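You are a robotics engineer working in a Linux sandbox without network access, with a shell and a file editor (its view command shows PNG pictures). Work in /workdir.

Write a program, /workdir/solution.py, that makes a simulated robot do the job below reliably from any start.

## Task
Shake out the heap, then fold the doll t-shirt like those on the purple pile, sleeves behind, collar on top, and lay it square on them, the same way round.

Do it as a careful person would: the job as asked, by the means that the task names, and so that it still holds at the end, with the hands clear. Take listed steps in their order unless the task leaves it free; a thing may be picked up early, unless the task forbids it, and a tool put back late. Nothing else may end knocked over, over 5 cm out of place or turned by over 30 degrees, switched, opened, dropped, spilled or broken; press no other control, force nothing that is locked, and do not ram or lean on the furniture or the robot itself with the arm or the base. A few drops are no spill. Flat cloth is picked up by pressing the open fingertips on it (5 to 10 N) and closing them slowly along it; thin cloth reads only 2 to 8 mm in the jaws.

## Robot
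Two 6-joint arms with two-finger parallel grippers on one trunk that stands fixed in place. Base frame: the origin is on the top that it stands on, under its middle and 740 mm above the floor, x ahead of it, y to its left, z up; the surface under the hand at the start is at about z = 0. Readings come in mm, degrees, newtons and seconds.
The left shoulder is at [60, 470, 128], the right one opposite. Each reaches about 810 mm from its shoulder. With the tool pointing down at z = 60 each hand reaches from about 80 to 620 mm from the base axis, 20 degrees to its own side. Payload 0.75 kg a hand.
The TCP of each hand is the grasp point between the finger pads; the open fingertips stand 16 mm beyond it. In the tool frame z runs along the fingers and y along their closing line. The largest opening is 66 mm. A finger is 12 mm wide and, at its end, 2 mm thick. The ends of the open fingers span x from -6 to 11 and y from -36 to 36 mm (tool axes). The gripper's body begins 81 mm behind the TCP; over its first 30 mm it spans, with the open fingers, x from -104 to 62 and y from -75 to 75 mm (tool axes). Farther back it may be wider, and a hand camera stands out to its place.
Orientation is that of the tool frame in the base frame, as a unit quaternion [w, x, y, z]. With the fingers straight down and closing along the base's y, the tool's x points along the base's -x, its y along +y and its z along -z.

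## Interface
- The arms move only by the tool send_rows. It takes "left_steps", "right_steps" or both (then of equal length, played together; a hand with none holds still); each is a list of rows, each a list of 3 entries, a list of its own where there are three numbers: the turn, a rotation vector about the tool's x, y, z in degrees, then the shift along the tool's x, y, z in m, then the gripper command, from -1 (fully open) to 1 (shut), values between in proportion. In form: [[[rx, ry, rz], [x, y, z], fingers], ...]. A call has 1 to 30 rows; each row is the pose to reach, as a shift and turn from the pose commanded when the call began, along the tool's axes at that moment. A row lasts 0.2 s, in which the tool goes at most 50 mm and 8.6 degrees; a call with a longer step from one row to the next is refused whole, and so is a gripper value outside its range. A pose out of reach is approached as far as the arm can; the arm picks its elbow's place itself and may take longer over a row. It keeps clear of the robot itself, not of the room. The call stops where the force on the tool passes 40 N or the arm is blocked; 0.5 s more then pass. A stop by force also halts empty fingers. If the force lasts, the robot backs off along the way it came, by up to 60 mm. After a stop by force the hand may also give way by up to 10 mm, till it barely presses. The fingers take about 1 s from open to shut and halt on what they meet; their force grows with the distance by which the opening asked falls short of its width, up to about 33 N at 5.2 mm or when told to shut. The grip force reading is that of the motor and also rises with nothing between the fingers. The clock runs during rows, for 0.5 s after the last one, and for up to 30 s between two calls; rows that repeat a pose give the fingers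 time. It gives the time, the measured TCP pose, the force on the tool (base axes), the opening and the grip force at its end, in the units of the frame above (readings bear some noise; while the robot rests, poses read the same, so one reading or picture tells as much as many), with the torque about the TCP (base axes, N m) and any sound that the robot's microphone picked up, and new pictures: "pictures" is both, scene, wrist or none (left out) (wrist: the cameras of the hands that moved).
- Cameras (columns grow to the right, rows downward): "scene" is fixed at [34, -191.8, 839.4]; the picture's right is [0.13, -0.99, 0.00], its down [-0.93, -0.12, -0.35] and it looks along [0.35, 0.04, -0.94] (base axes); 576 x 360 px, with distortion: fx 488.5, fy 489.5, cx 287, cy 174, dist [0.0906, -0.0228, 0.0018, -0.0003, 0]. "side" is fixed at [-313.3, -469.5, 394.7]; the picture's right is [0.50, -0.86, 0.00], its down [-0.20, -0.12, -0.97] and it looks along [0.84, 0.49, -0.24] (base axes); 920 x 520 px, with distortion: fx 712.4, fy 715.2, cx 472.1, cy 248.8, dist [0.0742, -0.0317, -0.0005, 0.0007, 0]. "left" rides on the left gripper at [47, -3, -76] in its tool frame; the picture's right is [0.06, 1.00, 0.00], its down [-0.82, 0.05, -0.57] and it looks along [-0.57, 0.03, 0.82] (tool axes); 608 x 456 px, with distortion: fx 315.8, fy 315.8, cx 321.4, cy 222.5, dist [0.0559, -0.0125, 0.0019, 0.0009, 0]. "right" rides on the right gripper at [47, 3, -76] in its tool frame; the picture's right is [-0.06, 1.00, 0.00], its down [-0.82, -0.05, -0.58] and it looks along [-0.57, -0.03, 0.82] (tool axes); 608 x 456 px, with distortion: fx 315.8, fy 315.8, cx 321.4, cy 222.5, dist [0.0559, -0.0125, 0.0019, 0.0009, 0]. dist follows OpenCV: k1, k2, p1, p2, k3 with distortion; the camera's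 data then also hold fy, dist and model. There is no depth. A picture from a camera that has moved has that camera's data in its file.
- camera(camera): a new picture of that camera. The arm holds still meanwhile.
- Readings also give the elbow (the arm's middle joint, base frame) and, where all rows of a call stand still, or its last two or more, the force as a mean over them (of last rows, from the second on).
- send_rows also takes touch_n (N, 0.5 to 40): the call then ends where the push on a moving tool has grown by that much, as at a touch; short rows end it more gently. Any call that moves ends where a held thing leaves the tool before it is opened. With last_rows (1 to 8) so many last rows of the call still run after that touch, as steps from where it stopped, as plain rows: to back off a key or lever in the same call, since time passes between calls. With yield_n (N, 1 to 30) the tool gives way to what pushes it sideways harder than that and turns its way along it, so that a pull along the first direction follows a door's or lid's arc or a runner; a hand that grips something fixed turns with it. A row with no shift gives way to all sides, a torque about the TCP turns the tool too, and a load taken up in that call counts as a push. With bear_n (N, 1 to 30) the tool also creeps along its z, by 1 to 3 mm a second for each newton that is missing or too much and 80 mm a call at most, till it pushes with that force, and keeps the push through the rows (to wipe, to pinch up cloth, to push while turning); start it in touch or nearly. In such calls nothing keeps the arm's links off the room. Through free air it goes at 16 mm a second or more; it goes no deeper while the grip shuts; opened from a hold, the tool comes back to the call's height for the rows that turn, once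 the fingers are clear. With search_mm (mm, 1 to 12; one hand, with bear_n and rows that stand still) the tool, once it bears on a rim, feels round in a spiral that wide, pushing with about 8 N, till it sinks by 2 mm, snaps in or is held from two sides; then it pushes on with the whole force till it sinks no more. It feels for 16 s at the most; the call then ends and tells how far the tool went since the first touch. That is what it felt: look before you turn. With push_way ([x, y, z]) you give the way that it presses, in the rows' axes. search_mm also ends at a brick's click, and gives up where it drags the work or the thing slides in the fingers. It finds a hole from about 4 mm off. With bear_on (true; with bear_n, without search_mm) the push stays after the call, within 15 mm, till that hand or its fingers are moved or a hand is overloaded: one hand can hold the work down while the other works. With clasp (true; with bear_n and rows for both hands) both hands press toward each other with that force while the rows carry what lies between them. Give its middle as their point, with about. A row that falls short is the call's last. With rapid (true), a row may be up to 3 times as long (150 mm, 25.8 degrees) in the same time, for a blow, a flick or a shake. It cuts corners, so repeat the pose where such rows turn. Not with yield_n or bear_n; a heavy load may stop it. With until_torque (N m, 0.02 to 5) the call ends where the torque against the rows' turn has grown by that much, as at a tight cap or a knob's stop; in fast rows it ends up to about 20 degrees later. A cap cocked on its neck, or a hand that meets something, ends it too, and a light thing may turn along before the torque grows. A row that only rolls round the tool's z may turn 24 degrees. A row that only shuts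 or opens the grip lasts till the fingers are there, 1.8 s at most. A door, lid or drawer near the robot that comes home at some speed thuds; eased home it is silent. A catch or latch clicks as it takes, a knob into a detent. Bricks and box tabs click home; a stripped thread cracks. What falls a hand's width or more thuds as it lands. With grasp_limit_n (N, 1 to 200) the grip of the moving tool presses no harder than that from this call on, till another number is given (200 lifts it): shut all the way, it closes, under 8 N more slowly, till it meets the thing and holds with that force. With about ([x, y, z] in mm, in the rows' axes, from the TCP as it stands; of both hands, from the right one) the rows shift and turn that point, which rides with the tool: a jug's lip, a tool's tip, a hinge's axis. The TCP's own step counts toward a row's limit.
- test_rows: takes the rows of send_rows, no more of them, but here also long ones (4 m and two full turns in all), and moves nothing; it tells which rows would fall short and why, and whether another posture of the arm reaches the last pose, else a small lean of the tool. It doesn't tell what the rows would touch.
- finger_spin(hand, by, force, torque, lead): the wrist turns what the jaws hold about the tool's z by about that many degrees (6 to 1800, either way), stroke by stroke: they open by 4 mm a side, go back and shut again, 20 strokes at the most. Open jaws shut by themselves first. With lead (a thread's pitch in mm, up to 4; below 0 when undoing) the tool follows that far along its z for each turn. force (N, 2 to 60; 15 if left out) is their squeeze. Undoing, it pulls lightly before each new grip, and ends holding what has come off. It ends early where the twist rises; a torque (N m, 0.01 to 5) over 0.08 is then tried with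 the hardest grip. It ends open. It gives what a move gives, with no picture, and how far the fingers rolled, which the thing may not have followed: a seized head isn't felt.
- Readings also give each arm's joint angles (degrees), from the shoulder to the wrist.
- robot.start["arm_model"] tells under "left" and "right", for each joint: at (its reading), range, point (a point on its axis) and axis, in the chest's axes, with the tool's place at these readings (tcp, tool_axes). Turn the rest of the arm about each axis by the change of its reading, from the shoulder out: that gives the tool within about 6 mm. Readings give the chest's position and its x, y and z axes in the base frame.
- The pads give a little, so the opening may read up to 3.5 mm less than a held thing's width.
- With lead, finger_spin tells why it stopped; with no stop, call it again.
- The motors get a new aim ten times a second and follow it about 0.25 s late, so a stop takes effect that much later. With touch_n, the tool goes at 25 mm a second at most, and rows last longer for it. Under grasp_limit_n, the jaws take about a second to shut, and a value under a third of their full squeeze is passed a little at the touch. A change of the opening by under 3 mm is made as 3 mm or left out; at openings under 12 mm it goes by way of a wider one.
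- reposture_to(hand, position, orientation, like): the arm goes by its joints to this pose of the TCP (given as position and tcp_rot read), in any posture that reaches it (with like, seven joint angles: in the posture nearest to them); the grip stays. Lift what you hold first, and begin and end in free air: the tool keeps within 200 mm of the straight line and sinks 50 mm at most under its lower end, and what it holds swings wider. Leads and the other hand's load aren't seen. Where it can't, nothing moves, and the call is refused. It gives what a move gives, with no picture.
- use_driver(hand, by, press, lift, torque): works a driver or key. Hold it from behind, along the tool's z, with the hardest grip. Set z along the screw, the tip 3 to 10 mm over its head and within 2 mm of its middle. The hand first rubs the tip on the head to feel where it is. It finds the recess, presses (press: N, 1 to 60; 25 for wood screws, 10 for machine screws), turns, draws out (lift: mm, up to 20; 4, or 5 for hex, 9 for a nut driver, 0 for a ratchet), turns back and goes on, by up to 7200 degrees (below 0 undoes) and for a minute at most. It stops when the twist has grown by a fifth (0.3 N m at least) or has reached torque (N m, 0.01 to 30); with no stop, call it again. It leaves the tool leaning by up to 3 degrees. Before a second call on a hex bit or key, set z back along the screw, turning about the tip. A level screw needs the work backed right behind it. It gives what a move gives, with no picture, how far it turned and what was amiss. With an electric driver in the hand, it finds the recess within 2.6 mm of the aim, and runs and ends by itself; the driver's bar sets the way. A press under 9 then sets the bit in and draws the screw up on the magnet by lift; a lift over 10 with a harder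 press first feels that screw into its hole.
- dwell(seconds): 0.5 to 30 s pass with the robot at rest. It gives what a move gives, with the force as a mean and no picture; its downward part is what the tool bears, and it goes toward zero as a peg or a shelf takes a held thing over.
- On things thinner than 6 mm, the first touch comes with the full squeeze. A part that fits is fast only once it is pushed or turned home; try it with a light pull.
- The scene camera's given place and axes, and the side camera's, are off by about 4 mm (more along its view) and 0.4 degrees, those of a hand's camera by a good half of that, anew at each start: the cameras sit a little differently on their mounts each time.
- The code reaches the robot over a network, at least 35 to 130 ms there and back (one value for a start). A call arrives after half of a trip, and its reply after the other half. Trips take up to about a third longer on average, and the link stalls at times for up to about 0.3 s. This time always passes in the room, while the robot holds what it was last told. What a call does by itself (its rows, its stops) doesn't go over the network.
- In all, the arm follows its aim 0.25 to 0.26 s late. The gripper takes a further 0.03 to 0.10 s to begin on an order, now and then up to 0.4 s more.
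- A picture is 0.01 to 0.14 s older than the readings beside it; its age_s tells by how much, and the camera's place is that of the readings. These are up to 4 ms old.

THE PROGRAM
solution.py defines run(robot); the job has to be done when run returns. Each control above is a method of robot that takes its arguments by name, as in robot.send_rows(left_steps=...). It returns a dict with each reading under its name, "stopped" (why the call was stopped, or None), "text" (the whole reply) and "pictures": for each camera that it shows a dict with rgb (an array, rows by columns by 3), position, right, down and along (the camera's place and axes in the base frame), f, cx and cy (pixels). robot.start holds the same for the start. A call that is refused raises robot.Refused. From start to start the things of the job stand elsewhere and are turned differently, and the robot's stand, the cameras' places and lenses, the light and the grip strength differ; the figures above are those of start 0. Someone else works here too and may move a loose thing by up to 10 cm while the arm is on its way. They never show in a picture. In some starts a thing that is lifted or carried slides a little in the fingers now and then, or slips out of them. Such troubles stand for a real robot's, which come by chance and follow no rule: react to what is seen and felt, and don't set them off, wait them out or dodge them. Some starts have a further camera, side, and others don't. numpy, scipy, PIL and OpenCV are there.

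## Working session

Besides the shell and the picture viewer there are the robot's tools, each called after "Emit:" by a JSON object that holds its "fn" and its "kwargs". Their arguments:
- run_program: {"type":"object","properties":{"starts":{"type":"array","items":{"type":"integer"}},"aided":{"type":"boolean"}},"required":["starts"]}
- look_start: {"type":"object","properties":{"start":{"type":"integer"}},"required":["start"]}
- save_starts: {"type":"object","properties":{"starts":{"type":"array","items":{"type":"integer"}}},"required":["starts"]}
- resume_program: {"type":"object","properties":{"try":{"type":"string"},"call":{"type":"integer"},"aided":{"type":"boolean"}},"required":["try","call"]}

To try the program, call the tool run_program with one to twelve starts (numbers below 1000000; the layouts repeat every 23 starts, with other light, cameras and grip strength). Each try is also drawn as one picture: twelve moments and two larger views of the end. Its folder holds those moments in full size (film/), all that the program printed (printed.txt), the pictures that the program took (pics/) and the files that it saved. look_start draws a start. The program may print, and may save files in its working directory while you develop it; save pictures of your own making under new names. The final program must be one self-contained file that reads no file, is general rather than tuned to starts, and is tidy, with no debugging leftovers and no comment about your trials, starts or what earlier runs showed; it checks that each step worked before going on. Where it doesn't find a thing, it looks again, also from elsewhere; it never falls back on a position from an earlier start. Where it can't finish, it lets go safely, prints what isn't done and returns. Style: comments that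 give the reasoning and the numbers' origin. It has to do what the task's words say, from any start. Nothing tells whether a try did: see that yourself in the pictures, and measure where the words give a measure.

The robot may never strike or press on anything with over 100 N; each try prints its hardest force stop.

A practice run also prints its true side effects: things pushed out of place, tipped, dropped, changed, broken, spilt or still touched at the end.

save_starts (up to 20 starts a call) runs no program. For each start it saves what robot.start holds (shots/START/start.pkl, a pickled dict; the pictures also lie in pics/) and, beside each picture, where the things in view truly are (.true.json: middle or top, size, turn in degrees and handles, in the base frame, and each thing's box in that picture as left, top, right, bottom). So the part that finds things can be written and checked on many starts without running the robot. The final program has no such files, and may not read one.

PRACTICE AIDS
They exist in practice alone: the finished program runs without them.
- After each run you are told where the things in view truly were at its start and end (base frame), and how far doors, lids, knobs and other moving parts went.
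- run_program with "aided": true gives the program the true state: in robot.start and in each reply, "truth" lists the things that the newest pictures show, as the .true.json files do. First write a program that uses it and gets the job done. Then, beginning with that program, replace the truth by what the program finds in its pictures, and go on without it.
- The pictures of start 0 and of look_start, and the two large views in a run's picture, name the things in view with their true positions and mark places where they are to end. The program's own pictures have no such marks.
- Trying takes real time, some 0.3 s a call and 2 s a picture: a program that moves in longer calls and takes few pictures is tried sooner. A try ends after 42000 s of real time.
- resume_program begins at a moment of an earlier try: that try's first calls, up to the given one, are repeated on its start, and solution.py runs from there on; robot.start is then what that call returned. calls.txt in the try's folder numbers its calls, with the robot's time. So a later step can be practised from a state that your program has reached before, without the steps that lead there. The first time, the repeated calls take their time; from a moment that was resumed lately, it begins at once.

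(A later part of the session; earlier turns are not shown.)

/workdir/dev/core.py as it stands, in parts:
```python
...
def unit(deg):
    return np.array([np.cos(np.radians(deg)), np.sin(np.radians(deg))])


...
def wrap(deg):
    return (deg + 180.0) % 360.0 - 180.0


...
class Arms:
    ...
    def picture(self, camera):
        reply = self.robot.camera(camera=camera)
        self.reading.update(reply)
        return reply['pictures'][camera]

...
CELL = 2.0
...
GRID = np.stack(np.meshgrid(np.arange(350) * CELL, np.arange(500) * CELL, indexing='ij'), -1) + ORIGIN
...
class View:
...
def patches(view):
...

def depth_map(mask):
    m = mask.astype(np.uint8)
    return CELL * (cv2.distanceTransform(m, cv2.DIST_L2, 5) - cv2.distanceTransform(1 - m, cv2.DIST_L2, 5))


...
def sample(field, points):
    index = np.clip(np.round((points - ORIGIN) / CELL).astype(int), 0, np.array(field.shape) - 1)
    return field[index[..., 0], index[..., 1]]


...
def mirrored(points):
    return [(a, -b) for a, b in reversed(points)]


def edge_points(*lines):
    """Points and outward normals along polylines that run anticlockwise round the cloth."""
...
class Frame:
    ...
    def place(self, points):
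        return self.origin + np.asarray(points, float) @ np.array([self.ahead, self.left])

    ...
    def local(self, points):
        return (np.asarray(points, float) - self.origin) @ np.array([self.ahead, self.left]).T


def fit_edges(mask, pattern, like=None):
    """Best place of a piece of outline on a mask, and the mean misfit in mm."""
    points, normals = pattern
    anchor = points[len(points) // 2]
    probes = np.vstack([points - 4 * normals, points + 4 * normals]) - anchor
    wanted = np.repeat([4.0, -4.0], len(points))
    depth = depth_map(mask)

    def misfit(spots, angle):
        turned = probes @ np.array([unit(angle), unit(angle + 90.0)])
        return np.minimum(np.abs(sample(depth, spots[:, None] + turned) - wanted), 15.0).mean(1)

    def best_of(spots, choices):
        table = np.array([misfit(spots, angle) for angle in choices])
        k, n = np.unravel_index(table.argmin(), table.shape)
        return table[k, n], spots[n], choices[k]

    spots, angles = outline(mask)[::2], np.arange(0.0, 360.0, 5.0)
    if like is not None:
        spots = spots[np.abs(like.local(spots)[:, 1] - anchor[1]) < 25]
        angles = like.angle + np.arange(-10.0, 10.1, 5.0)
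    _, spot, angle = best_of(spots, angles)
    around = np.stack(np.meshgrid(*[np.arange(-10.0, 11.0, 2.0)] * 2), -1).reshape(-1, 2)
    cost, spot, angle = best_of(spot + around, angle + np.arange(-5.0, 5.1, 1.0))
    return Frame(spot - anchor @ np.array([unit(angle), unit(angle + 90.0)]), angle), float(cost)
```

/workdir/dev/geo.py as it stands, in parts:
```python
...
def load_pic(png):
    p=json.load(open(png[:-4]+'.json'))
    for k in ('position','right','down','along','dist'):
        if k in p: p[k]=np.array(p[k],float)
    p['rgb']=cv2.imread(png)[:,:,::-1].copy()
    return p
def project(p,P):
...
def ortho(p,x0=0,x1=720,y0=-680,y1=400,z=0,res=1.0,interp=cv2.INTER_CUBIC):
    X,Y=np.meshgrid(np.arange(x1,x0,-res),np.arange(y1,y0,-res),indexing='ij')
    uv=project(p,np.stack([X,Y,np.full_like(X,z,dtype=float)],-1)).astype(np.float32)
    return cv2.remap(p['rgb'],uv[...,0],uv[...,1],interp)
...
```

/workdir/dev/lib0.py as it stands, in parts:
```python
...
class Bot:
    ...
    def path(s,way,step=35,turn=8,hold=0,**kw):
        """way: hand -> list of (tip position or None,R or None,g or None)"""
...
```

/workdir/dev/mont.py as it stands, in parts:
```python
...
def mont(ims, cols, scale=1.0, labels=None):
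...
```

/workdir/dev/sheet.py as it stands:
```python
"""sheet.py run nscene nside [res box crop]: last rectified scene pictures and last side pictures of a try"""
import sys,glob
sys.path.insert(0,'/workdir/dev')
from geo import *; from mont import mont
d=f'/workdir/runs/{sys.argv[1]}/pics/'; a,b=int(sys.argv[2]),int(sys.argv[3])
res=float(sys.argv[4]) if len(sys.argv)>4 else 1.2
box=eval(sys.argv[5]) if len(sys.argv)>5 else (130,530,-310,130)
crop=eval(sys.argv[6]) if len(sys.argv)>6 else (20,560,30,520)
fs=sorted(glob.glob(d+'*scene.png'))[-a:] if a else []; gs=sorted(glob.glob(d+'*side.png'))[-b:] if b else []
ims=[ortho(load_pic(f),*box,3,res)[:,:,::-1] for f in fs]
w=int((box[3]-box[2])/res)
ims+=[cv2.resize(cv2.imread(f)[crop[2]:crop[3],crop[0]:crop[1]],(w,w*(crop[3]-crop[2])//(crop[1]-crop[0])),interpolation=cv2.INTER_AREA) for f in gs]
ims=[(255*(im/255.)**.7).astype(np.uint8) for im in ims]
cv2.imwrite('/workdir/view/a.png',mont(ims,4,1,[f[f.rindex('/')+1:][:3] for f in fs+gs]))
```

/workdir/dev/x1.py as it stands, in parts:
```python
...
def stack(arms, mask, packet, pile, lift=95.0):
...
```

Emit:
{"fn": "resume_program", "kwargs": {"try": "019_start0", "call": 63, "aided": true}}

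```text
start 0: the program ran to its end; ended at 165 s after 16 calls; force stops 0; side effects: doll pile was pushed out of place; picture: runs/024_start0/film.png
truly, at the start (base frame, mm): purple doll t-shirt middle [400.0, -124.0, 21.0], its own corners (two of the hem, then the upper outer ends) [[365.0, -219.0, 2.0], [409.0, -189.0, 21.0], [513.0, -172.0, 3.0], [336.0, -48.0, 1.0]], the middle of its top edge [491.0, -126.0, 8.0], 26% lying open; scrap tray middle [235.0, 200.0, 11.0], turned -86.0 degrees; blue eye middle [314.0, 317.0, 64.0], turned -90.0 degrees; folded doll t-shirt middle [313.0, -485.0, 30.0], turned -68.0 degrees; folded doll t-shirt middle [319.0, -473.0, 10.0], turned -70.0 degrees
truly, at the end (base frame, mm): purple doll t-shirt middle [295.0, -156.0, 15.0], its own corners (two of the hem, then the upper outer ends) [[245.0, -95.0, 1.0], [324.0, -212.0, 1.0], [320.0, -143.0, 2.0], [289.0, -72.0, 1.0]], the middle of its top edge [387.0, -101.0, 2.0], 35% lying open; blue eye middle [314.0, 317.0, 64.0], turned -90.0 degrees; scrap tray middle [235.0, 200.0, 11.0], turned -86.0 degrees; leaflet middle [589.0, 335.0, 133.0], turned -90.0 degrees
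```

```bash
cd /workdir; grep -v ROOM runs/024_start0/log.txt | cut -c1-200  | head -20; python3 dev/sheet.py 024_start0 2 3 0.9 "(170,570,-300,140)" "(60,660,100,520)"
```

```text
strip [-341.3  -84.8] [-1.  94.2] -74.3 86.9
 grasp left [240.  -83.7] 3.0 [30.   1.6] 4.7
 grasp right [372.3 -76.8] 3.0 [-5.  -0.3] 1.9
 offset left [ 6. -0.] 100.0
 offset right [10. -2.] 96.6
pinch t=146.6 | l [254 -81   5] e=[ 9 -4  7] w=6.1 j=[-32  73  94][ 31  73 -94] | r [381 -82   7] e=[ 1 -5  7] w=8.8 j=[ 3 72 46][ 4 73 45]
 at left [-182.3   66. ]
 at right [-188.6  -56.7]
top t=149.5 | l [248  53 124] e=[  6  -2 -11] w=4.1 j=[-32  73  92][ 31  73 -92] | r [373  48 110] e=[ -6  -4 -25] w=8.2 j=[ 4 74 54][ 5 75 54]
back t=153.2 | l [ 258 -106   23] e=[ 7  4 -7] w=4.1 j=[-31  78  90][ 31  78 -91] | r [ 382 -115   19] e=[ -6  -2 -11] w=8.2 j=[ 3 74 43][ 4 74 42]
turned t=156.3 | l [ 226 -126   49] e=[  6   2 -21] w=4.1 j=[-22  55  45][ 21  54 -45] | r [ 305 -233   65] e=[-5 -2 -5] w=7.8 j=[18 66 70][19 66 69]
laid t=157.8 | l [ 222 -134   20] e=[10  1 -2] w=4.1 j=[-23  50  48][ 23  49 -49] | r [ 299 -240   25] e=[-4 -1  3] w=7.8 j=[20 57 66][21 57 65]
LOOK oc=[[245, -95, 1], [324, -212, 1], [320, -143, 2], [289, -72, 1]] neck=[387, -101, 2] open=0.35 top=41.0
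```

View /workdir/view/a.png

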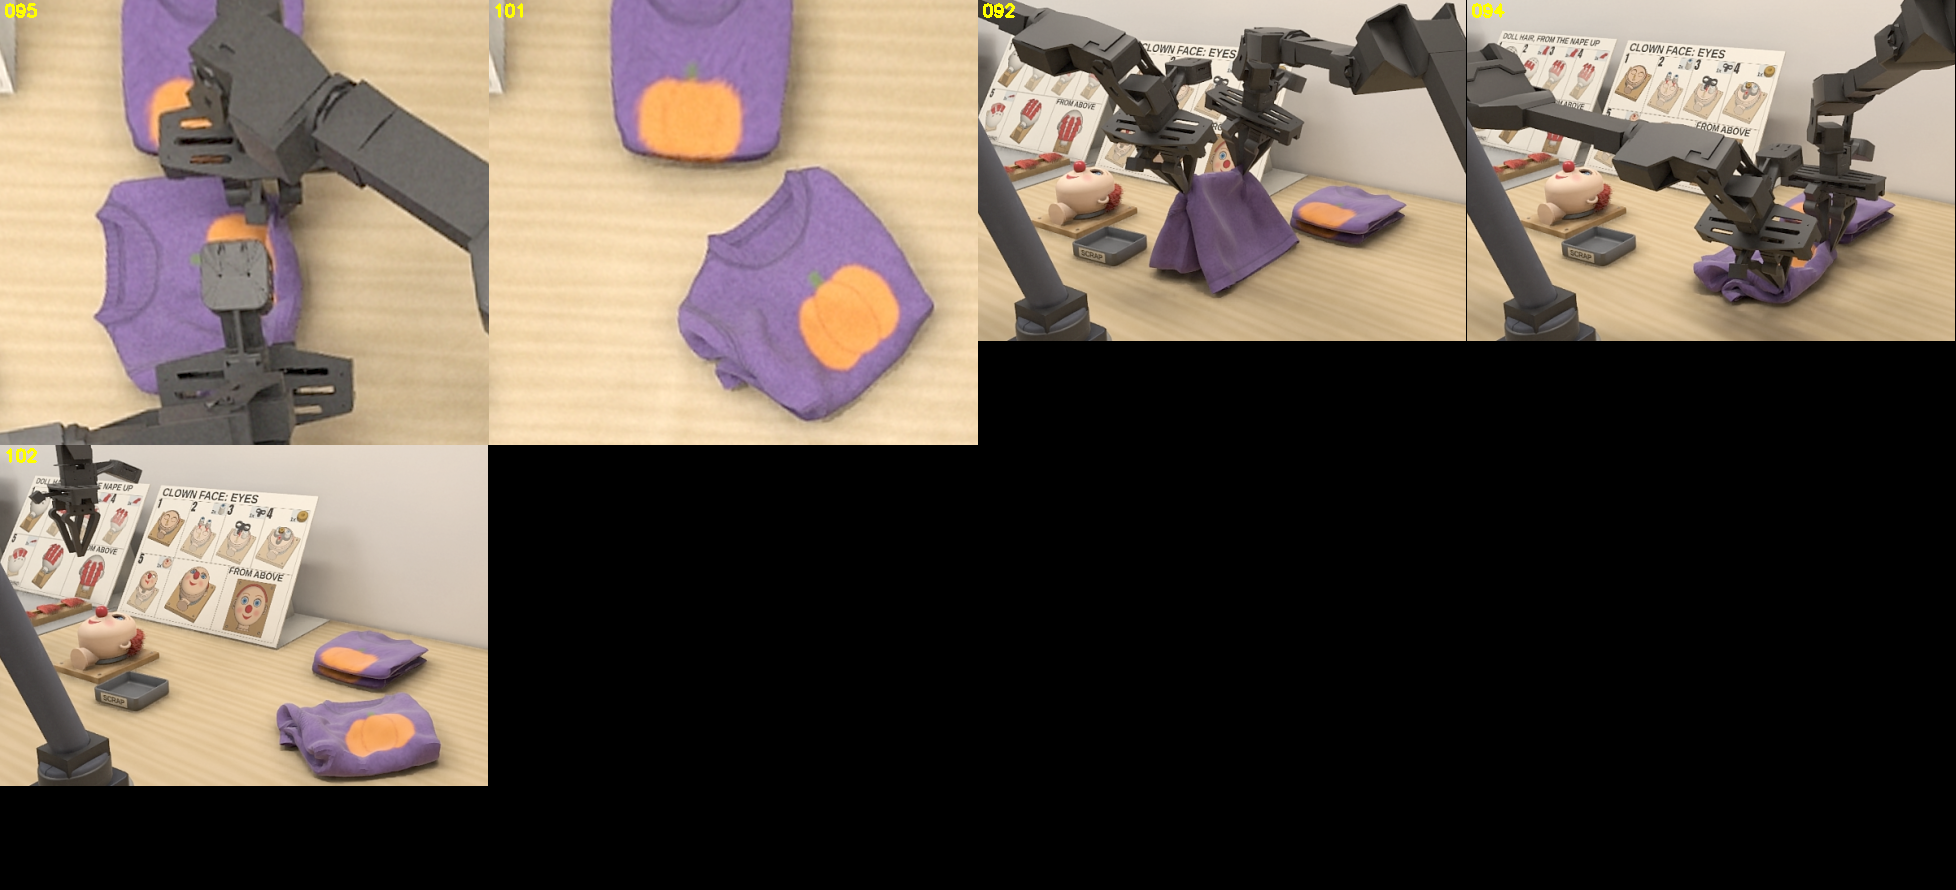

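```bash
cd /workdir
sed -n 1,75p dev/x1.py; grep -n "def lay_by_shoulders" -A28 dev/job_014.py; cat runs/016_start10/log.txt | cut -c1-180 | head -30; grep -n camera runs/016_start10/calls.txt | tail -12 | tr '\n' ';'
```

```text
# ---------------------------------------------------------------- folding
def swing(arms, ends, rise, height, leans=None, pieces=8):
    ways = {}
    for hand, end in ends.items():
        start, pose = arms.measured(hand).tip, arms.pose[hand]
        radius = np.linalg.norm(end - start[:2]) / 2
        ways[hand] = []
        for angle in np.linspace(0.0, np.pi, pieces + 1)[1:]:
            part = (1 - np.cos(angle)) / 2
            tip = at(start[:2] + part * (end - start[:2]), start[2] + (rise * radius + 5.0) * np.sin(angle) + height * angle / np.pi)
            ways[hand].append(pose.but(tip=tip, lean=pose.lean + part * (STILL if leans is None else leans[hand])))
    carry(arms, ways, step=30); rep(arms, 'swung', ends)


def fold_side(arms, mask, shirt, side):
    edge, depth, inward = shirt.local(outline(mask)), depth_map(mask), -side * shirt.left
    upper = edge[edge[:, 0] > -190]
    sleeve, corner = upper[np.argmax(side * upper[:, 1])], edge[np.argmax(side * edge[:, 1] - edge[:, 0])]
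    log('sleeve', sleeve, 'corner', corner)
    offsets = take(arms, mask, choose({
        'right': grasp_options('right', depth, shirt.place(sleeve), shirt.angle + 90, 10.0, 42.0, 34.0, inward, 90.0),
        'left': grasp_options('left', depth, shirt.place(corner + [6, 0]), shirt.angle + 90, 0.0, 40.0, 32.0, inward, -90.0)}))
    ways = {}
    for hand, line in (('right', 81.0), ('left', 70.0)):
        v, u = shirt.local(arms.measured(hand).tip[:2] - offsets[hand]); log(' from', hand, v, u)
        r = side * u - line
        pose = arms.pose[hand]
        ways[hand] = [pose.but(tip=at(shirt.place([v, side * (line + du)]) + offsets[hand], z), lean=pose.lean - roll * inward)
                      for du, z, roll in ((0.85 * r, 0.5 * r + 8, 5), (0.35 * r, 0.9 * r + 14, 20), (-0.3 * r - 8, 0.9 * r + 22, 40), (-r, 45, 50), (25 - r, 26, 48))]
    carry(arms, ways, step=25); rep(arms, 'swung')
    arms.picture('side')
    ways = {}
    for hand in HANDS:
        pose = arms.pose[hand]
        upper = pose.axes[:, 1] * np.sign(pose.axes[2, 1])
        opened = pose.but(tip=pose.tip + 18 * upper, width=46.0)
        ways[hand] = [opened, opened.shifted(35 * inward, 8), opened.shifted(45 * inward, 45)]
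    arms.move(ways, step=12)


def fold_in_half(arms, mask, shirt):
    edge, depth = shirt.local(outline(mask)), depth_map(mask)
    low = edge[edge[:, 0] < edge[:, 0].min() + 40]
    log('strip', edge.min(0), edge.max(0), 'hem', low[:, 1].min(), low[:, 1].max())
    spots = {'left': low[:, 1].max() - 20.0, 'right': low[:, 1].min() + 20.0}
    options = {}
    for hand, across in spots.items():
        band = edge[np.abs(edge[:, 1] - across) < 5]
        options[hand] = grasp_options(hand, depth, shirt.place(band[band[:, 0].argmin()]), shirt.angle, 0.0, 42.0, 34.0, shirt.ahead)
    offsets = take(arms, mask, choose(options))
    ways = {}
    for hand in spots:
        pose = arms.pose[hand]
        v, u = shirt.local(arms.measured(hand).tip[:2] - offsets[hand]); log(' from', hand, v, u)
        line = edge[:, 0].max() - 168.0
        r, line = line - v, line - 55.0
        roll = 15.0 if hand == 'right' else 0.0
        ways[hand] = [pose.but(tip=at(shirt.place([line + dv, u]) + offsets[hand], z), lean=pose.lean - part * roll * shirt.ahead)
                      for dv, z, part in ((-r + 30, 30, 0), (-r + 8, 45, 0), (-0.7 * r, 0.55 * r, 0), (-0.2 * r, 0.8 * r, 0.3), (0.3 * r, 0.7 * r, 0.7), (0.7 * r, 0.4 * r, 1), (r - 40, 34, 1))]
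    carry(arms, ways, step=25); rep(arms, 'swung')
    arms.picture('side')
    let_go(arms, {hand: shirt.ahead for hand in spots}, 40.0, wipe=30.0)


def turn_over(arms, mask, shirt, pile):
    edge, depth = shirt.local(outline(mask)), depth_map(mask)
    low = edge[edge[:, 0] < edge[:, 0].min() + 50]
    log('packet', edge.min(0), edge.max(0), 'crease', low[:, 1].min(), low[:, 1].max())
    options = {}
    for hand, across, yaw in (('left', low[:, 1].min() + 20, 0.0), ('right', low[:, 1].max() - 20, 0.0)):
        band = edge[np.abs(edge[:, 1] - across) < 5]
        options[hand] = grasp_options(hand, depth, shirt.place(band[band[:, 0].argmin()]), shirt.angle, 0.0, 50.0, 34.0, shirt.ahead, yaw)
    take(arms, mask, choose(options))
    start = dict(arms.pose)
    middle = (start['left'].tip[:2] + start['right'].tip[:2]) / 2
body [ 309.6 -258. ] -90.0 2.1
sleeve [-108.   184.4] corner [-334.   126.4]
 grasp left [424.  66.] -90.0 [  0. -15.] 14.3
 grasp right [ 472. -150.] 90.0 [-0. 20.] 24.5
 offset left [-4. -0.] 95.4
 offset right [-0. 20.] 95.0
pinch t=74.5 | l [411  70   2] e=[13  2  7] w=3.6 | r [ 461 -134   10] e=[13 -2  7] w=4.0
 from right -104.2 151.6
 from left -327.9 105.5
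   NEAR 19.9 [340.1  69.9  45. ] [ 320.  -133.8   45. ]
swung t=77.8 | l [367  75  22] e=[ 2  5 -4] w=3.2 | r [ 347 -140   21] e=[ 2 -6 -5] w=3.6
LOOK oc=[[174, 82, 12], [366, 94, 15], [383, -112, 12], [146, -132, 17]] neck=[316, -244, 2] open=0.73 top=38.0
sleeve [-128.  -169.6] corner [-340.  -129.6]
 grasp left [192.  70.] -90.0 [ -0. -20.] 14.9
 grasp right [ 162. -126.] 90.0 [ 0. 25.] 24.5
 offset left [-6. -2.] 96.8
 offset right [-6. 10.] 88.0
pinch t=92.9 | l [207  73   3] e=[2 2 7] w=3.2 | r [ 178 -121    7] e=[ 2 -2  7] w=4.6
 from right -127.2 -125.6
 from left -332.6 -96.5
swung t=95.7 | l [241  78  21] e=[ 6  5 -5] w=3.2 | r [ 246 -124   26] e=[ 4 -3  0] w=4.0
LOOK oc=[[251, 80, 21], [367, 94, 15], [382, -112, 12], [295, -168, 15]] neck=[311, -241, 2] open=0.56 top=38.0
strip [-350.   -87.6] [-4.  90.4] hem -77.6 82.4
 grasp left [378.  76.] 0.0 [-10.  -0.] 18.6
 grasp right [256.  70.] 0.0 [30.  0.] 18.6
 offset left [-0.  4.] 96.7
 offset right [-8. -6.] 94.4
pinch t=110.5 | l [377  68   1] e=[1 6 7] w=3.6 | r [259  43   0] e=[12  3  7] w=7.2
 from left -321.7 67.8
 from right -307.2 -42.3
28:28 66.2 s camera;29:29 66.3 s camera;31:31 70.2 s camera;32:32 70.3 s camera;36:36 77.9 s camera;39:39 84.2 s camera;41:41 87.9 s camera;42:42 88.0 s camera;46:46 95.8 s camera;49:49 102.2 s camera;51:51 106.1 s camera;52:52 106.2 s camera;
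```

```bash
cd /workdir; ls runs/016_start10/pics | grep scene.png | tr '\n' ' '; python3 - <<'E'
import sys,glob
sys.path.insert(0,'/workdir/dev')
from geo import *; from mont import mont
fs=sorted(glob.glob('/workdir/runs/014_start10/pics/*scene.png'))[2:4]+sorted(glob.glob('/workdir/runs/016_start10/pics/*scene.png'))[:4]
ims=[(255*(ortho(load_pic(f),80,540,-300,160,3,1.3)[:,:,::-1]/255.)**.7).astype(np.uint8) for f in fs]
cv2.imwrite('/workdir/view/a.png',mont(ims,6,1,[f[14:17]+':'+f[-13:-10] for f in fs]))
E
```

```text
039_scene.png 040_scene.png 052_scene.png 065_scene.png 
```

View /workdir/view/a.png

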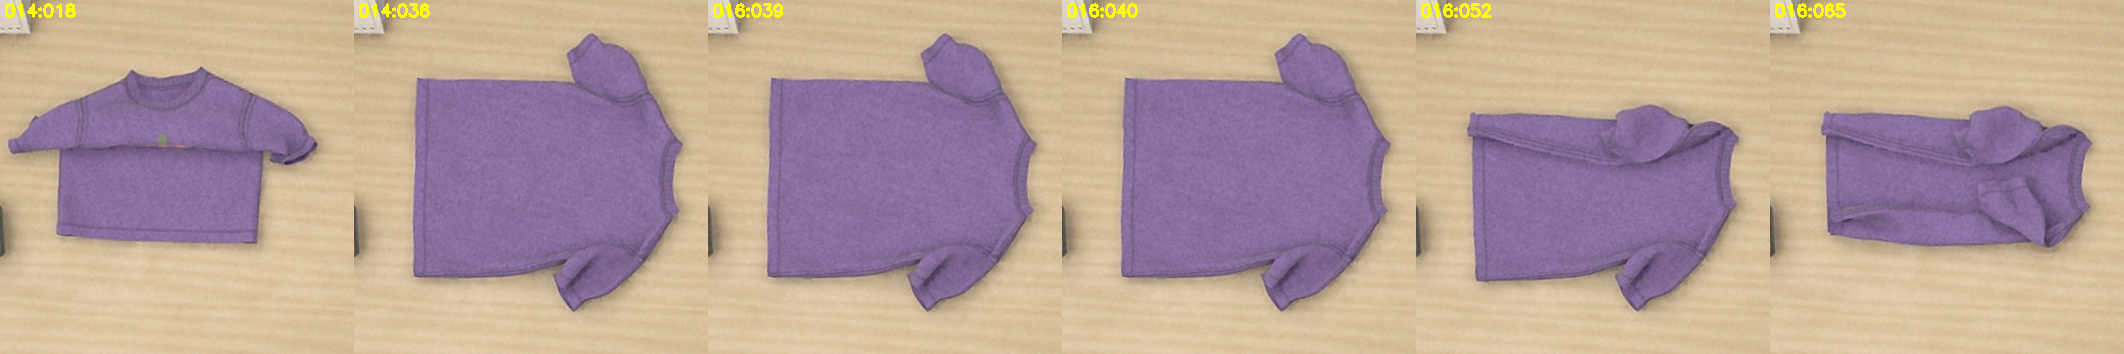

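```bash
cd /workdir; cat > /tmp/p.py <<'E'
import sys,json
sys.path.insert(0,'/workdir/dev')
from geo import *; from mont import mont
ims=[];lab=[]
for n in range(23):
    p=load_pic(f'/workdir/shots/{n}/pics/000_scene.png'); T=json.load(open(f'/workdir/shots/{n}/pics/000_scene.true.json'))['things']
    T=sorted([t for t in T if 'folded' in t['name']],key=lambda t:-t['centre'][2])
    if not T or T[0]['centre'][2]<20: continue
    c=np.array(T[0]['centre'][:2]); a=np.radians(T[0]['yaw']+90)
    V,U=np.meshgrid(np.arange(130,-130,-1.3),np.arange(130,-130,-1.3),indexing='ij')
    P=np.stack([c[0]+V*np.cos(a)-U*np.sin(a),c[1]+V*np.sin(a)+U*np.cos(a),np.full_like(V,33.)],-1)
    uv=project(p,P).astype(np.float32); im=cv2.remap(p['rgb'],uv[...,0],uv[...,1],cv2.INTER_LINEAR)[:,:,::-1]
    im=(255*(im/255.)**.7).astype(np.uint8); cv2.rectangle(im,(int(48.5/1.3),int(41/1.3)),(int(211.5/1.3),int(219/1.3)),(0,255,0),1)
    ims.append(im); lab.append(str(n))
cv2.imwrite('/workdir/view/a.png',mont(ims,8,1,lab))
E
python3 /tmp/p.py
```

```text
(no output)
```

View /workdir/view/a.png

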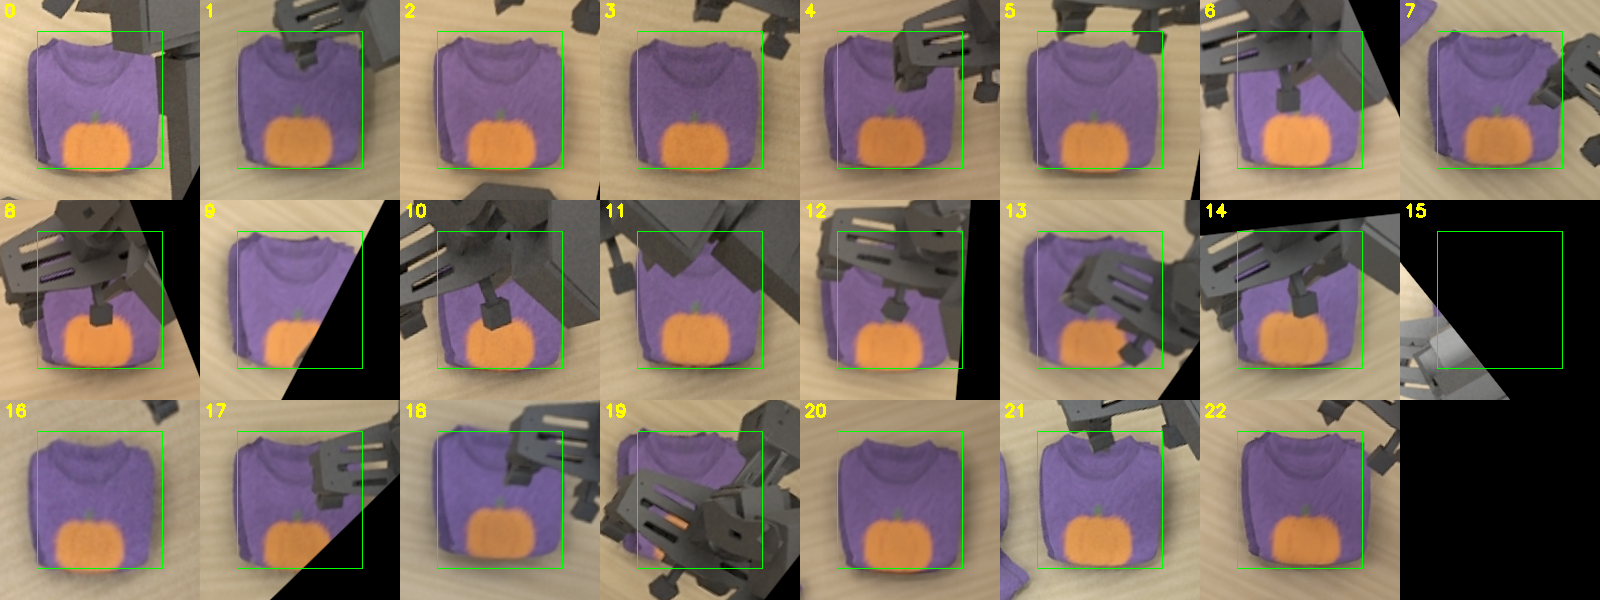

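```bash
cd /workdir; cat > /tmp/p.py <<'E'
import sys,json
sys.path.insert(0,'/workdir/dev')
from geo import *; from mont import mont
ims=[];lab=[]
for n in range(26):
    p=load_pic(f'/workdir/shots/{n}/pics/000_scene.png')
    im=ortho(p,0,700,-640,260,3,3.6)[:,:,::-1]; im=(255*(im/255.)**.7).astype(np.uint8)
    cv2.rectangle(im,(int(130/3.6),int(170/3.6)),(int(540/3.6),int(600/3.6)),(0,255,0),1)
    ims.append(im); lab.append(str(n))
    if n in (0,9,15,17,23,24,25): print(n,p['position'],p['along'],p['rgb'].shape,p['f'])
cv2.imwrite('/workdir/view/a.png',mont(ims,7,1,lab))
E
python3 /tmp/p.py; python3 -c "
import json
for n in (15,):
  for c in ('scene','side','right'):
    try: print(c,[(t['name'],t['centre']) for t in json.load(open(f'/workdir/shots/{n}/pics/000_{c}.true.json'))['things']])
    except Exception as e: print(c,'none')"
```

```text
0 [  34.  -191.8  839.4] [ 0.3456  0.0441 -0.9373] (360, 576, 3) 488.5
9 [  85.8  110.2 1049.4] [ 0.2054  0.0303 -0.9782] (360, 576, 3) 488.5
15 [ 348.7 -224.5  836.8] [-0.2102  0.2088 -0.9551] (360, 576, 3) 488.5
17 [ 166.3   -4.7 1096.3] [ 0.1758  0.1224 -0.9768] (360, 576, 3) 440.6
23 [  31.2 -173.7  845.3] [ 0.3317 -0.0085 -0.9434] (360, 576, 3) 488.5
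24 [ -7.1 -98.5 993.7] [ 0.367   0.1328 -0.9207] (360, 576, 3) 488.5
25 [253.8 -60.9 889.1] [-0.0239 -0.2313 -0.9726] (360, 576, 3) 488.5
scene [('purple doll t-shirt', [316.0, -135.0, 21.0]), ('folded doll t-shirt', [336.0, -401.0, 30.0]), ('scrap tray', [235.0, 200.0, 11.0]), ('folded doll t-shirt', [346.0, -393.0, 10.0]), ('blue eye', [314.0, 317.0, 64.0]), ('eye clamp', [301.0, 335.0, 58.0]), ('blue eye', [314.0, 353.0, 64.0])]
side [('purple doll t-shirt', [316.0, -135.0, 21.0]), ('folded doll t-shirt', [336.0, -401.0, 30.0]), ('scrap tray', [235.0, 200.0, 11.0]), ('folded doll t-shirt', [346.0, -393.0, 10.0]), ('blue eye', [314.0, 317.0, 64.0]), ('eye clamp', [301.0, 335.0, 58.0]), ('blue eye', [314.0, 353.0, 64.0])]
right [('purple doll t-shirt', [316.0, -135.0, 21.0]), ('folded doll t-shirt', [336.0, -401.0, 30.0]), ('scrap tray', [235.0, 200.0, 11.0]), ('folded doll t-shirt', [346.0, -393.0, 10.0]), ('blue eye', [314.0, 317.0, 64.0]), ('eye clamp', [301.0, 335.0, 58.0]), ('blue eye', [314.0, 353.0, 64.0])]
```

View /workdir/view/a.png

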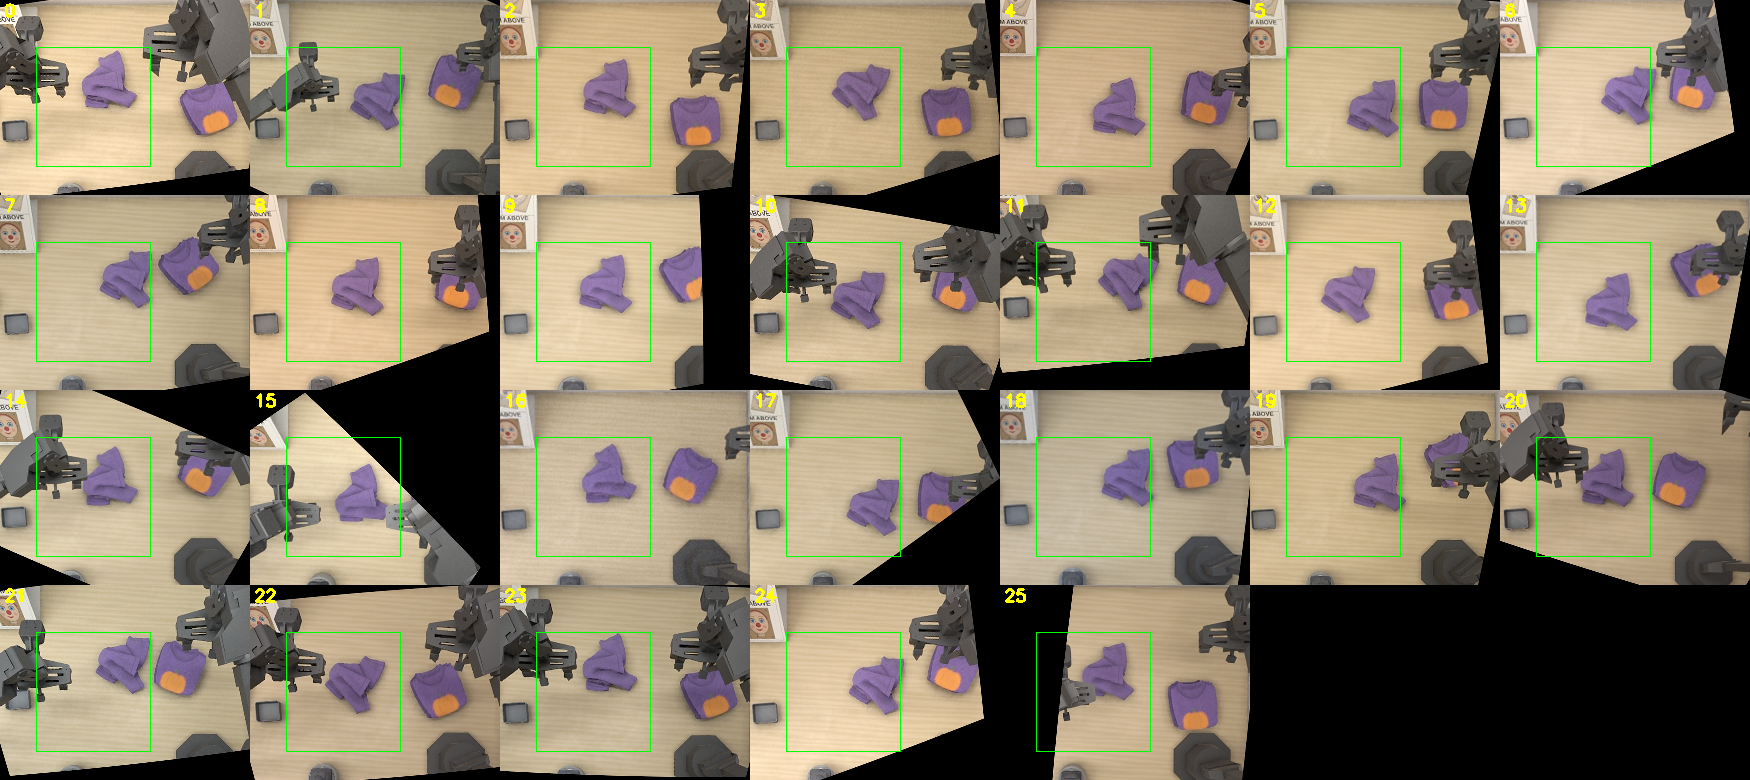

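```bash
cd /workdir
python3 - <<'E'
s=open('/workdir/dev/core.py').read()
a=s.index('def fit_edges')
s=s[:a]+'''def fit_edges(parts, centre, reach, angles):
    """The frame in which patterns best match their masks, and the mean misfit in mm.

    parts: (mask, known, pattern). The pattern's middle is sought within reach of centre.
    """
    anchor = parts[0][2][0].mean(0)
    probes = [(np.where(known, depth_map(mask, known), np.nan), np.vstack([points - 4 * normals, points + 4 * normals]) - anchor,
               np.repeat([4.0, -4.0], len(points))) for mask, known, (points, normals) in parts]

    def misfit(spots, angle):
        turning = np.array([unit(angle), unit(angle + 90.0)])
        errors = np.hstack([np.abs(sample(depth, spots[:, None] + points @ turning) - wanted) for depth, points, wanted in probes])
        return np.nan_to_num(np.minimum(errors, 15.0), nan=4.0).mean(1)

    def best_of(centre, reach, step, choices):
        spots = centre + np.stack(np.meshgrid(*[np.arange(-reach, reach + 0.1, step)] * 2), -1).reshape(-1, 2)
        table = np.array([misfit(spots, angle) for angle in choices])
        k, n = np.unravel_index(table.argmin(), table.shape)
        return table[k, n], spots[n], choices[k]

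    _, spot, angle = best_of(centre, reach, 7.0, angles)
    cost, spot, angle = best_of(spot, 9.0, 1.5, angle + np.arange(-6.0, 6.1, 1.0))
    return Frame(spot - anchor @ np.array([unit(angle), unit(angle + 90.0)]), angle), float(cost)


ALL_ROUND = np.arange(0.0, 360.0, 6.0)
PILE_SIDE = [(74.0, 15.0), (84.0, 38.0), (72.0, 52.0), (66.0, 72.0), (40.0, 78.0), (-72.0, 68.0), (-86.0, 56.0)]
PRINT_SIDE = [(-27.0, 28.0), (-45.0, 43.0), (-72.0, 43.0), (-84.0, 30.0)]


def ring(side):
    return edge_points(mirrored(side) + side + mirrored(side)[:1])


def fit_pile(view, patch):
    known = view.cloth | view.wood
    centre = GRID[patch].mean(0)
    wall = (view.picture['position'][:2] - centre) * 22.0 / view.picture['position'][2]
    top = patch & (sample(patch | ~known, GRID + wall))
    return fit_edges([(top, known, ring(PILE_SIDE)), (view.orange & patch, known, ring(PRINT_SIDE))], centre, 63.0, ALL_ROUND)
'''
s=s.replace('''def depth_map(mask):
    m = mask.astype(np.uint8)
    return CELL * (cv2.distanceTransform(m, cv2.DIST_L2, 5) - cv2.distanceTransform(1 - m, cv2.DIST_L2, 5))
''','''def depth_map(mask, known=True):
    inside, outside = (cv2.distanceTransform(m.astype(np.uint8), cv2.DIST_L2, 5) for m in (mask | np.logical_not(known), ~mask))
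    return CELL * np.where(mask, inside, -outside)
''')
open('/workdir/dev/core.py','w').write(s)
E
cat > /tmp/p.py <<'E'
import sys,json,time
sys.path.insert(0,'/workdir/dev')
from geo import load_pic
exec(open('/workdir/dev/core.py').read())
for n in range(26):
    p=load_pic(f'/workdir/shots/{n}/pics/000_scene.png'); T=json.load(open(f'/workdir/shots/{n}/pics/000_scene.true.json'))['things']
    T=sorted([t for t in T if 'folded' in t['name']],key=lambda t:-t['centre'][2])
    v=View(p,33.); c=np.array(T[0]['centre'][:2]); P=[q for q in patches(v) if np.linalg.norm(GRID[q].mean(0)-c)<110]
    if not P: print(n,'none'); continue
    t=time.time(); f,cost=fit_pile(v,P[0]); tr=Frame(c,T[0]['yaw']+90)
    print(n,tr.local(f.origin).round(),round(wrap(f.angle-tr.angle)),round(cost,1),int(P[0].sum()*4/100),int((v.orange&P[0]).sum()*4/100),end=' | ')
print(time.time()-t)
E
python3 /tmp/p.py
```

```text
0 [-5.  4.] 0 4.3 258 42 | 1 [4. 2.] -2 5.1 241 40 | 2 [-2. -3.] -1 4.3 261 43 | 3 [-5.  7.] 1 3.2 251 42 | 4 [ 2. 13.] -1 4.3 226 40 | 5 [-5.  8.] -1 4.1 259 41 | 6 [5. 6.] 2 4.1 164 41 | 7 [3. 8.] 0 4.3 254 38 | 8 [5. 0.] -3 4.1 135 43 | 9 [1. 6.] 1 4.0 208 24 | 10 [ 1. -6.] -5 4.0 141 40 | 11 [5. 4.] -4 3.8 197 44 | 12 [-5. 14.] 0 3.7 163 39 | 13 [ 2. 15.] 0 4.1 166 36 | 14 [5. 3.] -8 4.0 157 42 | 15 none
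16 [-2. 11.] 1 4.7 254 37 | 17 [-3.  4.] 0 3.9 187 34 | 18 [16.  4.] 0 5.1 231 36 | 19 [ -3. -12.] 45 4.6 90 0 | 20 [-2.  2.] -1 4.1 251 42 | 21 [4. 1.] 0 4.1 241 41 | 22 [ 5. -7.] -1 4.2 260 41 | 23 [-3.  7.] 0 4.1 234 40 | 24 [5. 7.] -2 4.1 178 42 | 25 [8. 6.] 0 4.2 258 38 | 0.14502882957458496<string>:268: RuntimeWarning: overflow encountered in multiply
```

```bash
cd /workdir; sed -i 's/    return CELL \* np.where(mask, inside, -outside)/    return CELL * np.clip(np.where(mask, inside, -outside), -100, 100)/' dev/core.py; cat > /tmp/p.py <<'E'
import sys,json,time
sys.path.insert(0,'/workdir/dev')
from geo import load_pic; from mont import mont
exec(open('/workdir/dev/core.py').read())
ims=[]
for f,c in [(f'/workdir/shots/{n}/pics/000_scene.png',c) for n,c in ((2,(263,-432)),(16,(386,-427)),(20,(371,-375)),(25,(263,-432)))]+[('/workdir/runs/019_start0/pics/080_scene.png',(510,-57))]:
    p=load_pic(f); v=View(p,33.); P=[q for q in patches(v) if np.linalg.norm(GRID[q].mean(0)-c)<110]
    fr,cost=fit_pile(v,P[0]); print(fr.origin,fr.angle,cost)
    L=np.stack(np.meshgrid(np.arange(120,-120,-.7),np.arange(120,-120,-.7),indexing='ij'),-1); w=View(p,33.,fr.place(L))
    im=w.rgb[:,:,::-1].astype(np.uint8).copy(); im[~(w.cloth|w.wood)]=(255,255,0)
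    for pts,_ in (ring(PILE_SIDE),ring(PRINT_SIDE)):
        for a,b in pts: cv2.circle(im,(int((120-b)/.7),int((120-a)/.7)),2,(0,255,0),-1)
    ims.append(im)
cv2.imwrite('/workdir/view/a.png',mont(ims,5,1,['']*5))
E
python3 /tmp/p.py
```

```text
[ 261.54112214 -435.44647849] 5.0 4.29166953925845
[ 389.4310301  -416.33686593] -26.0 4.737690987466257
[ 369.72842405 -371.90847451] -21.0 4.055049256433414
[ 270.27632077 -425.6645393 ] 6.0 4.152311314510394
[506.24171302 -52.24262098] -4.0 2.717456908165654
```

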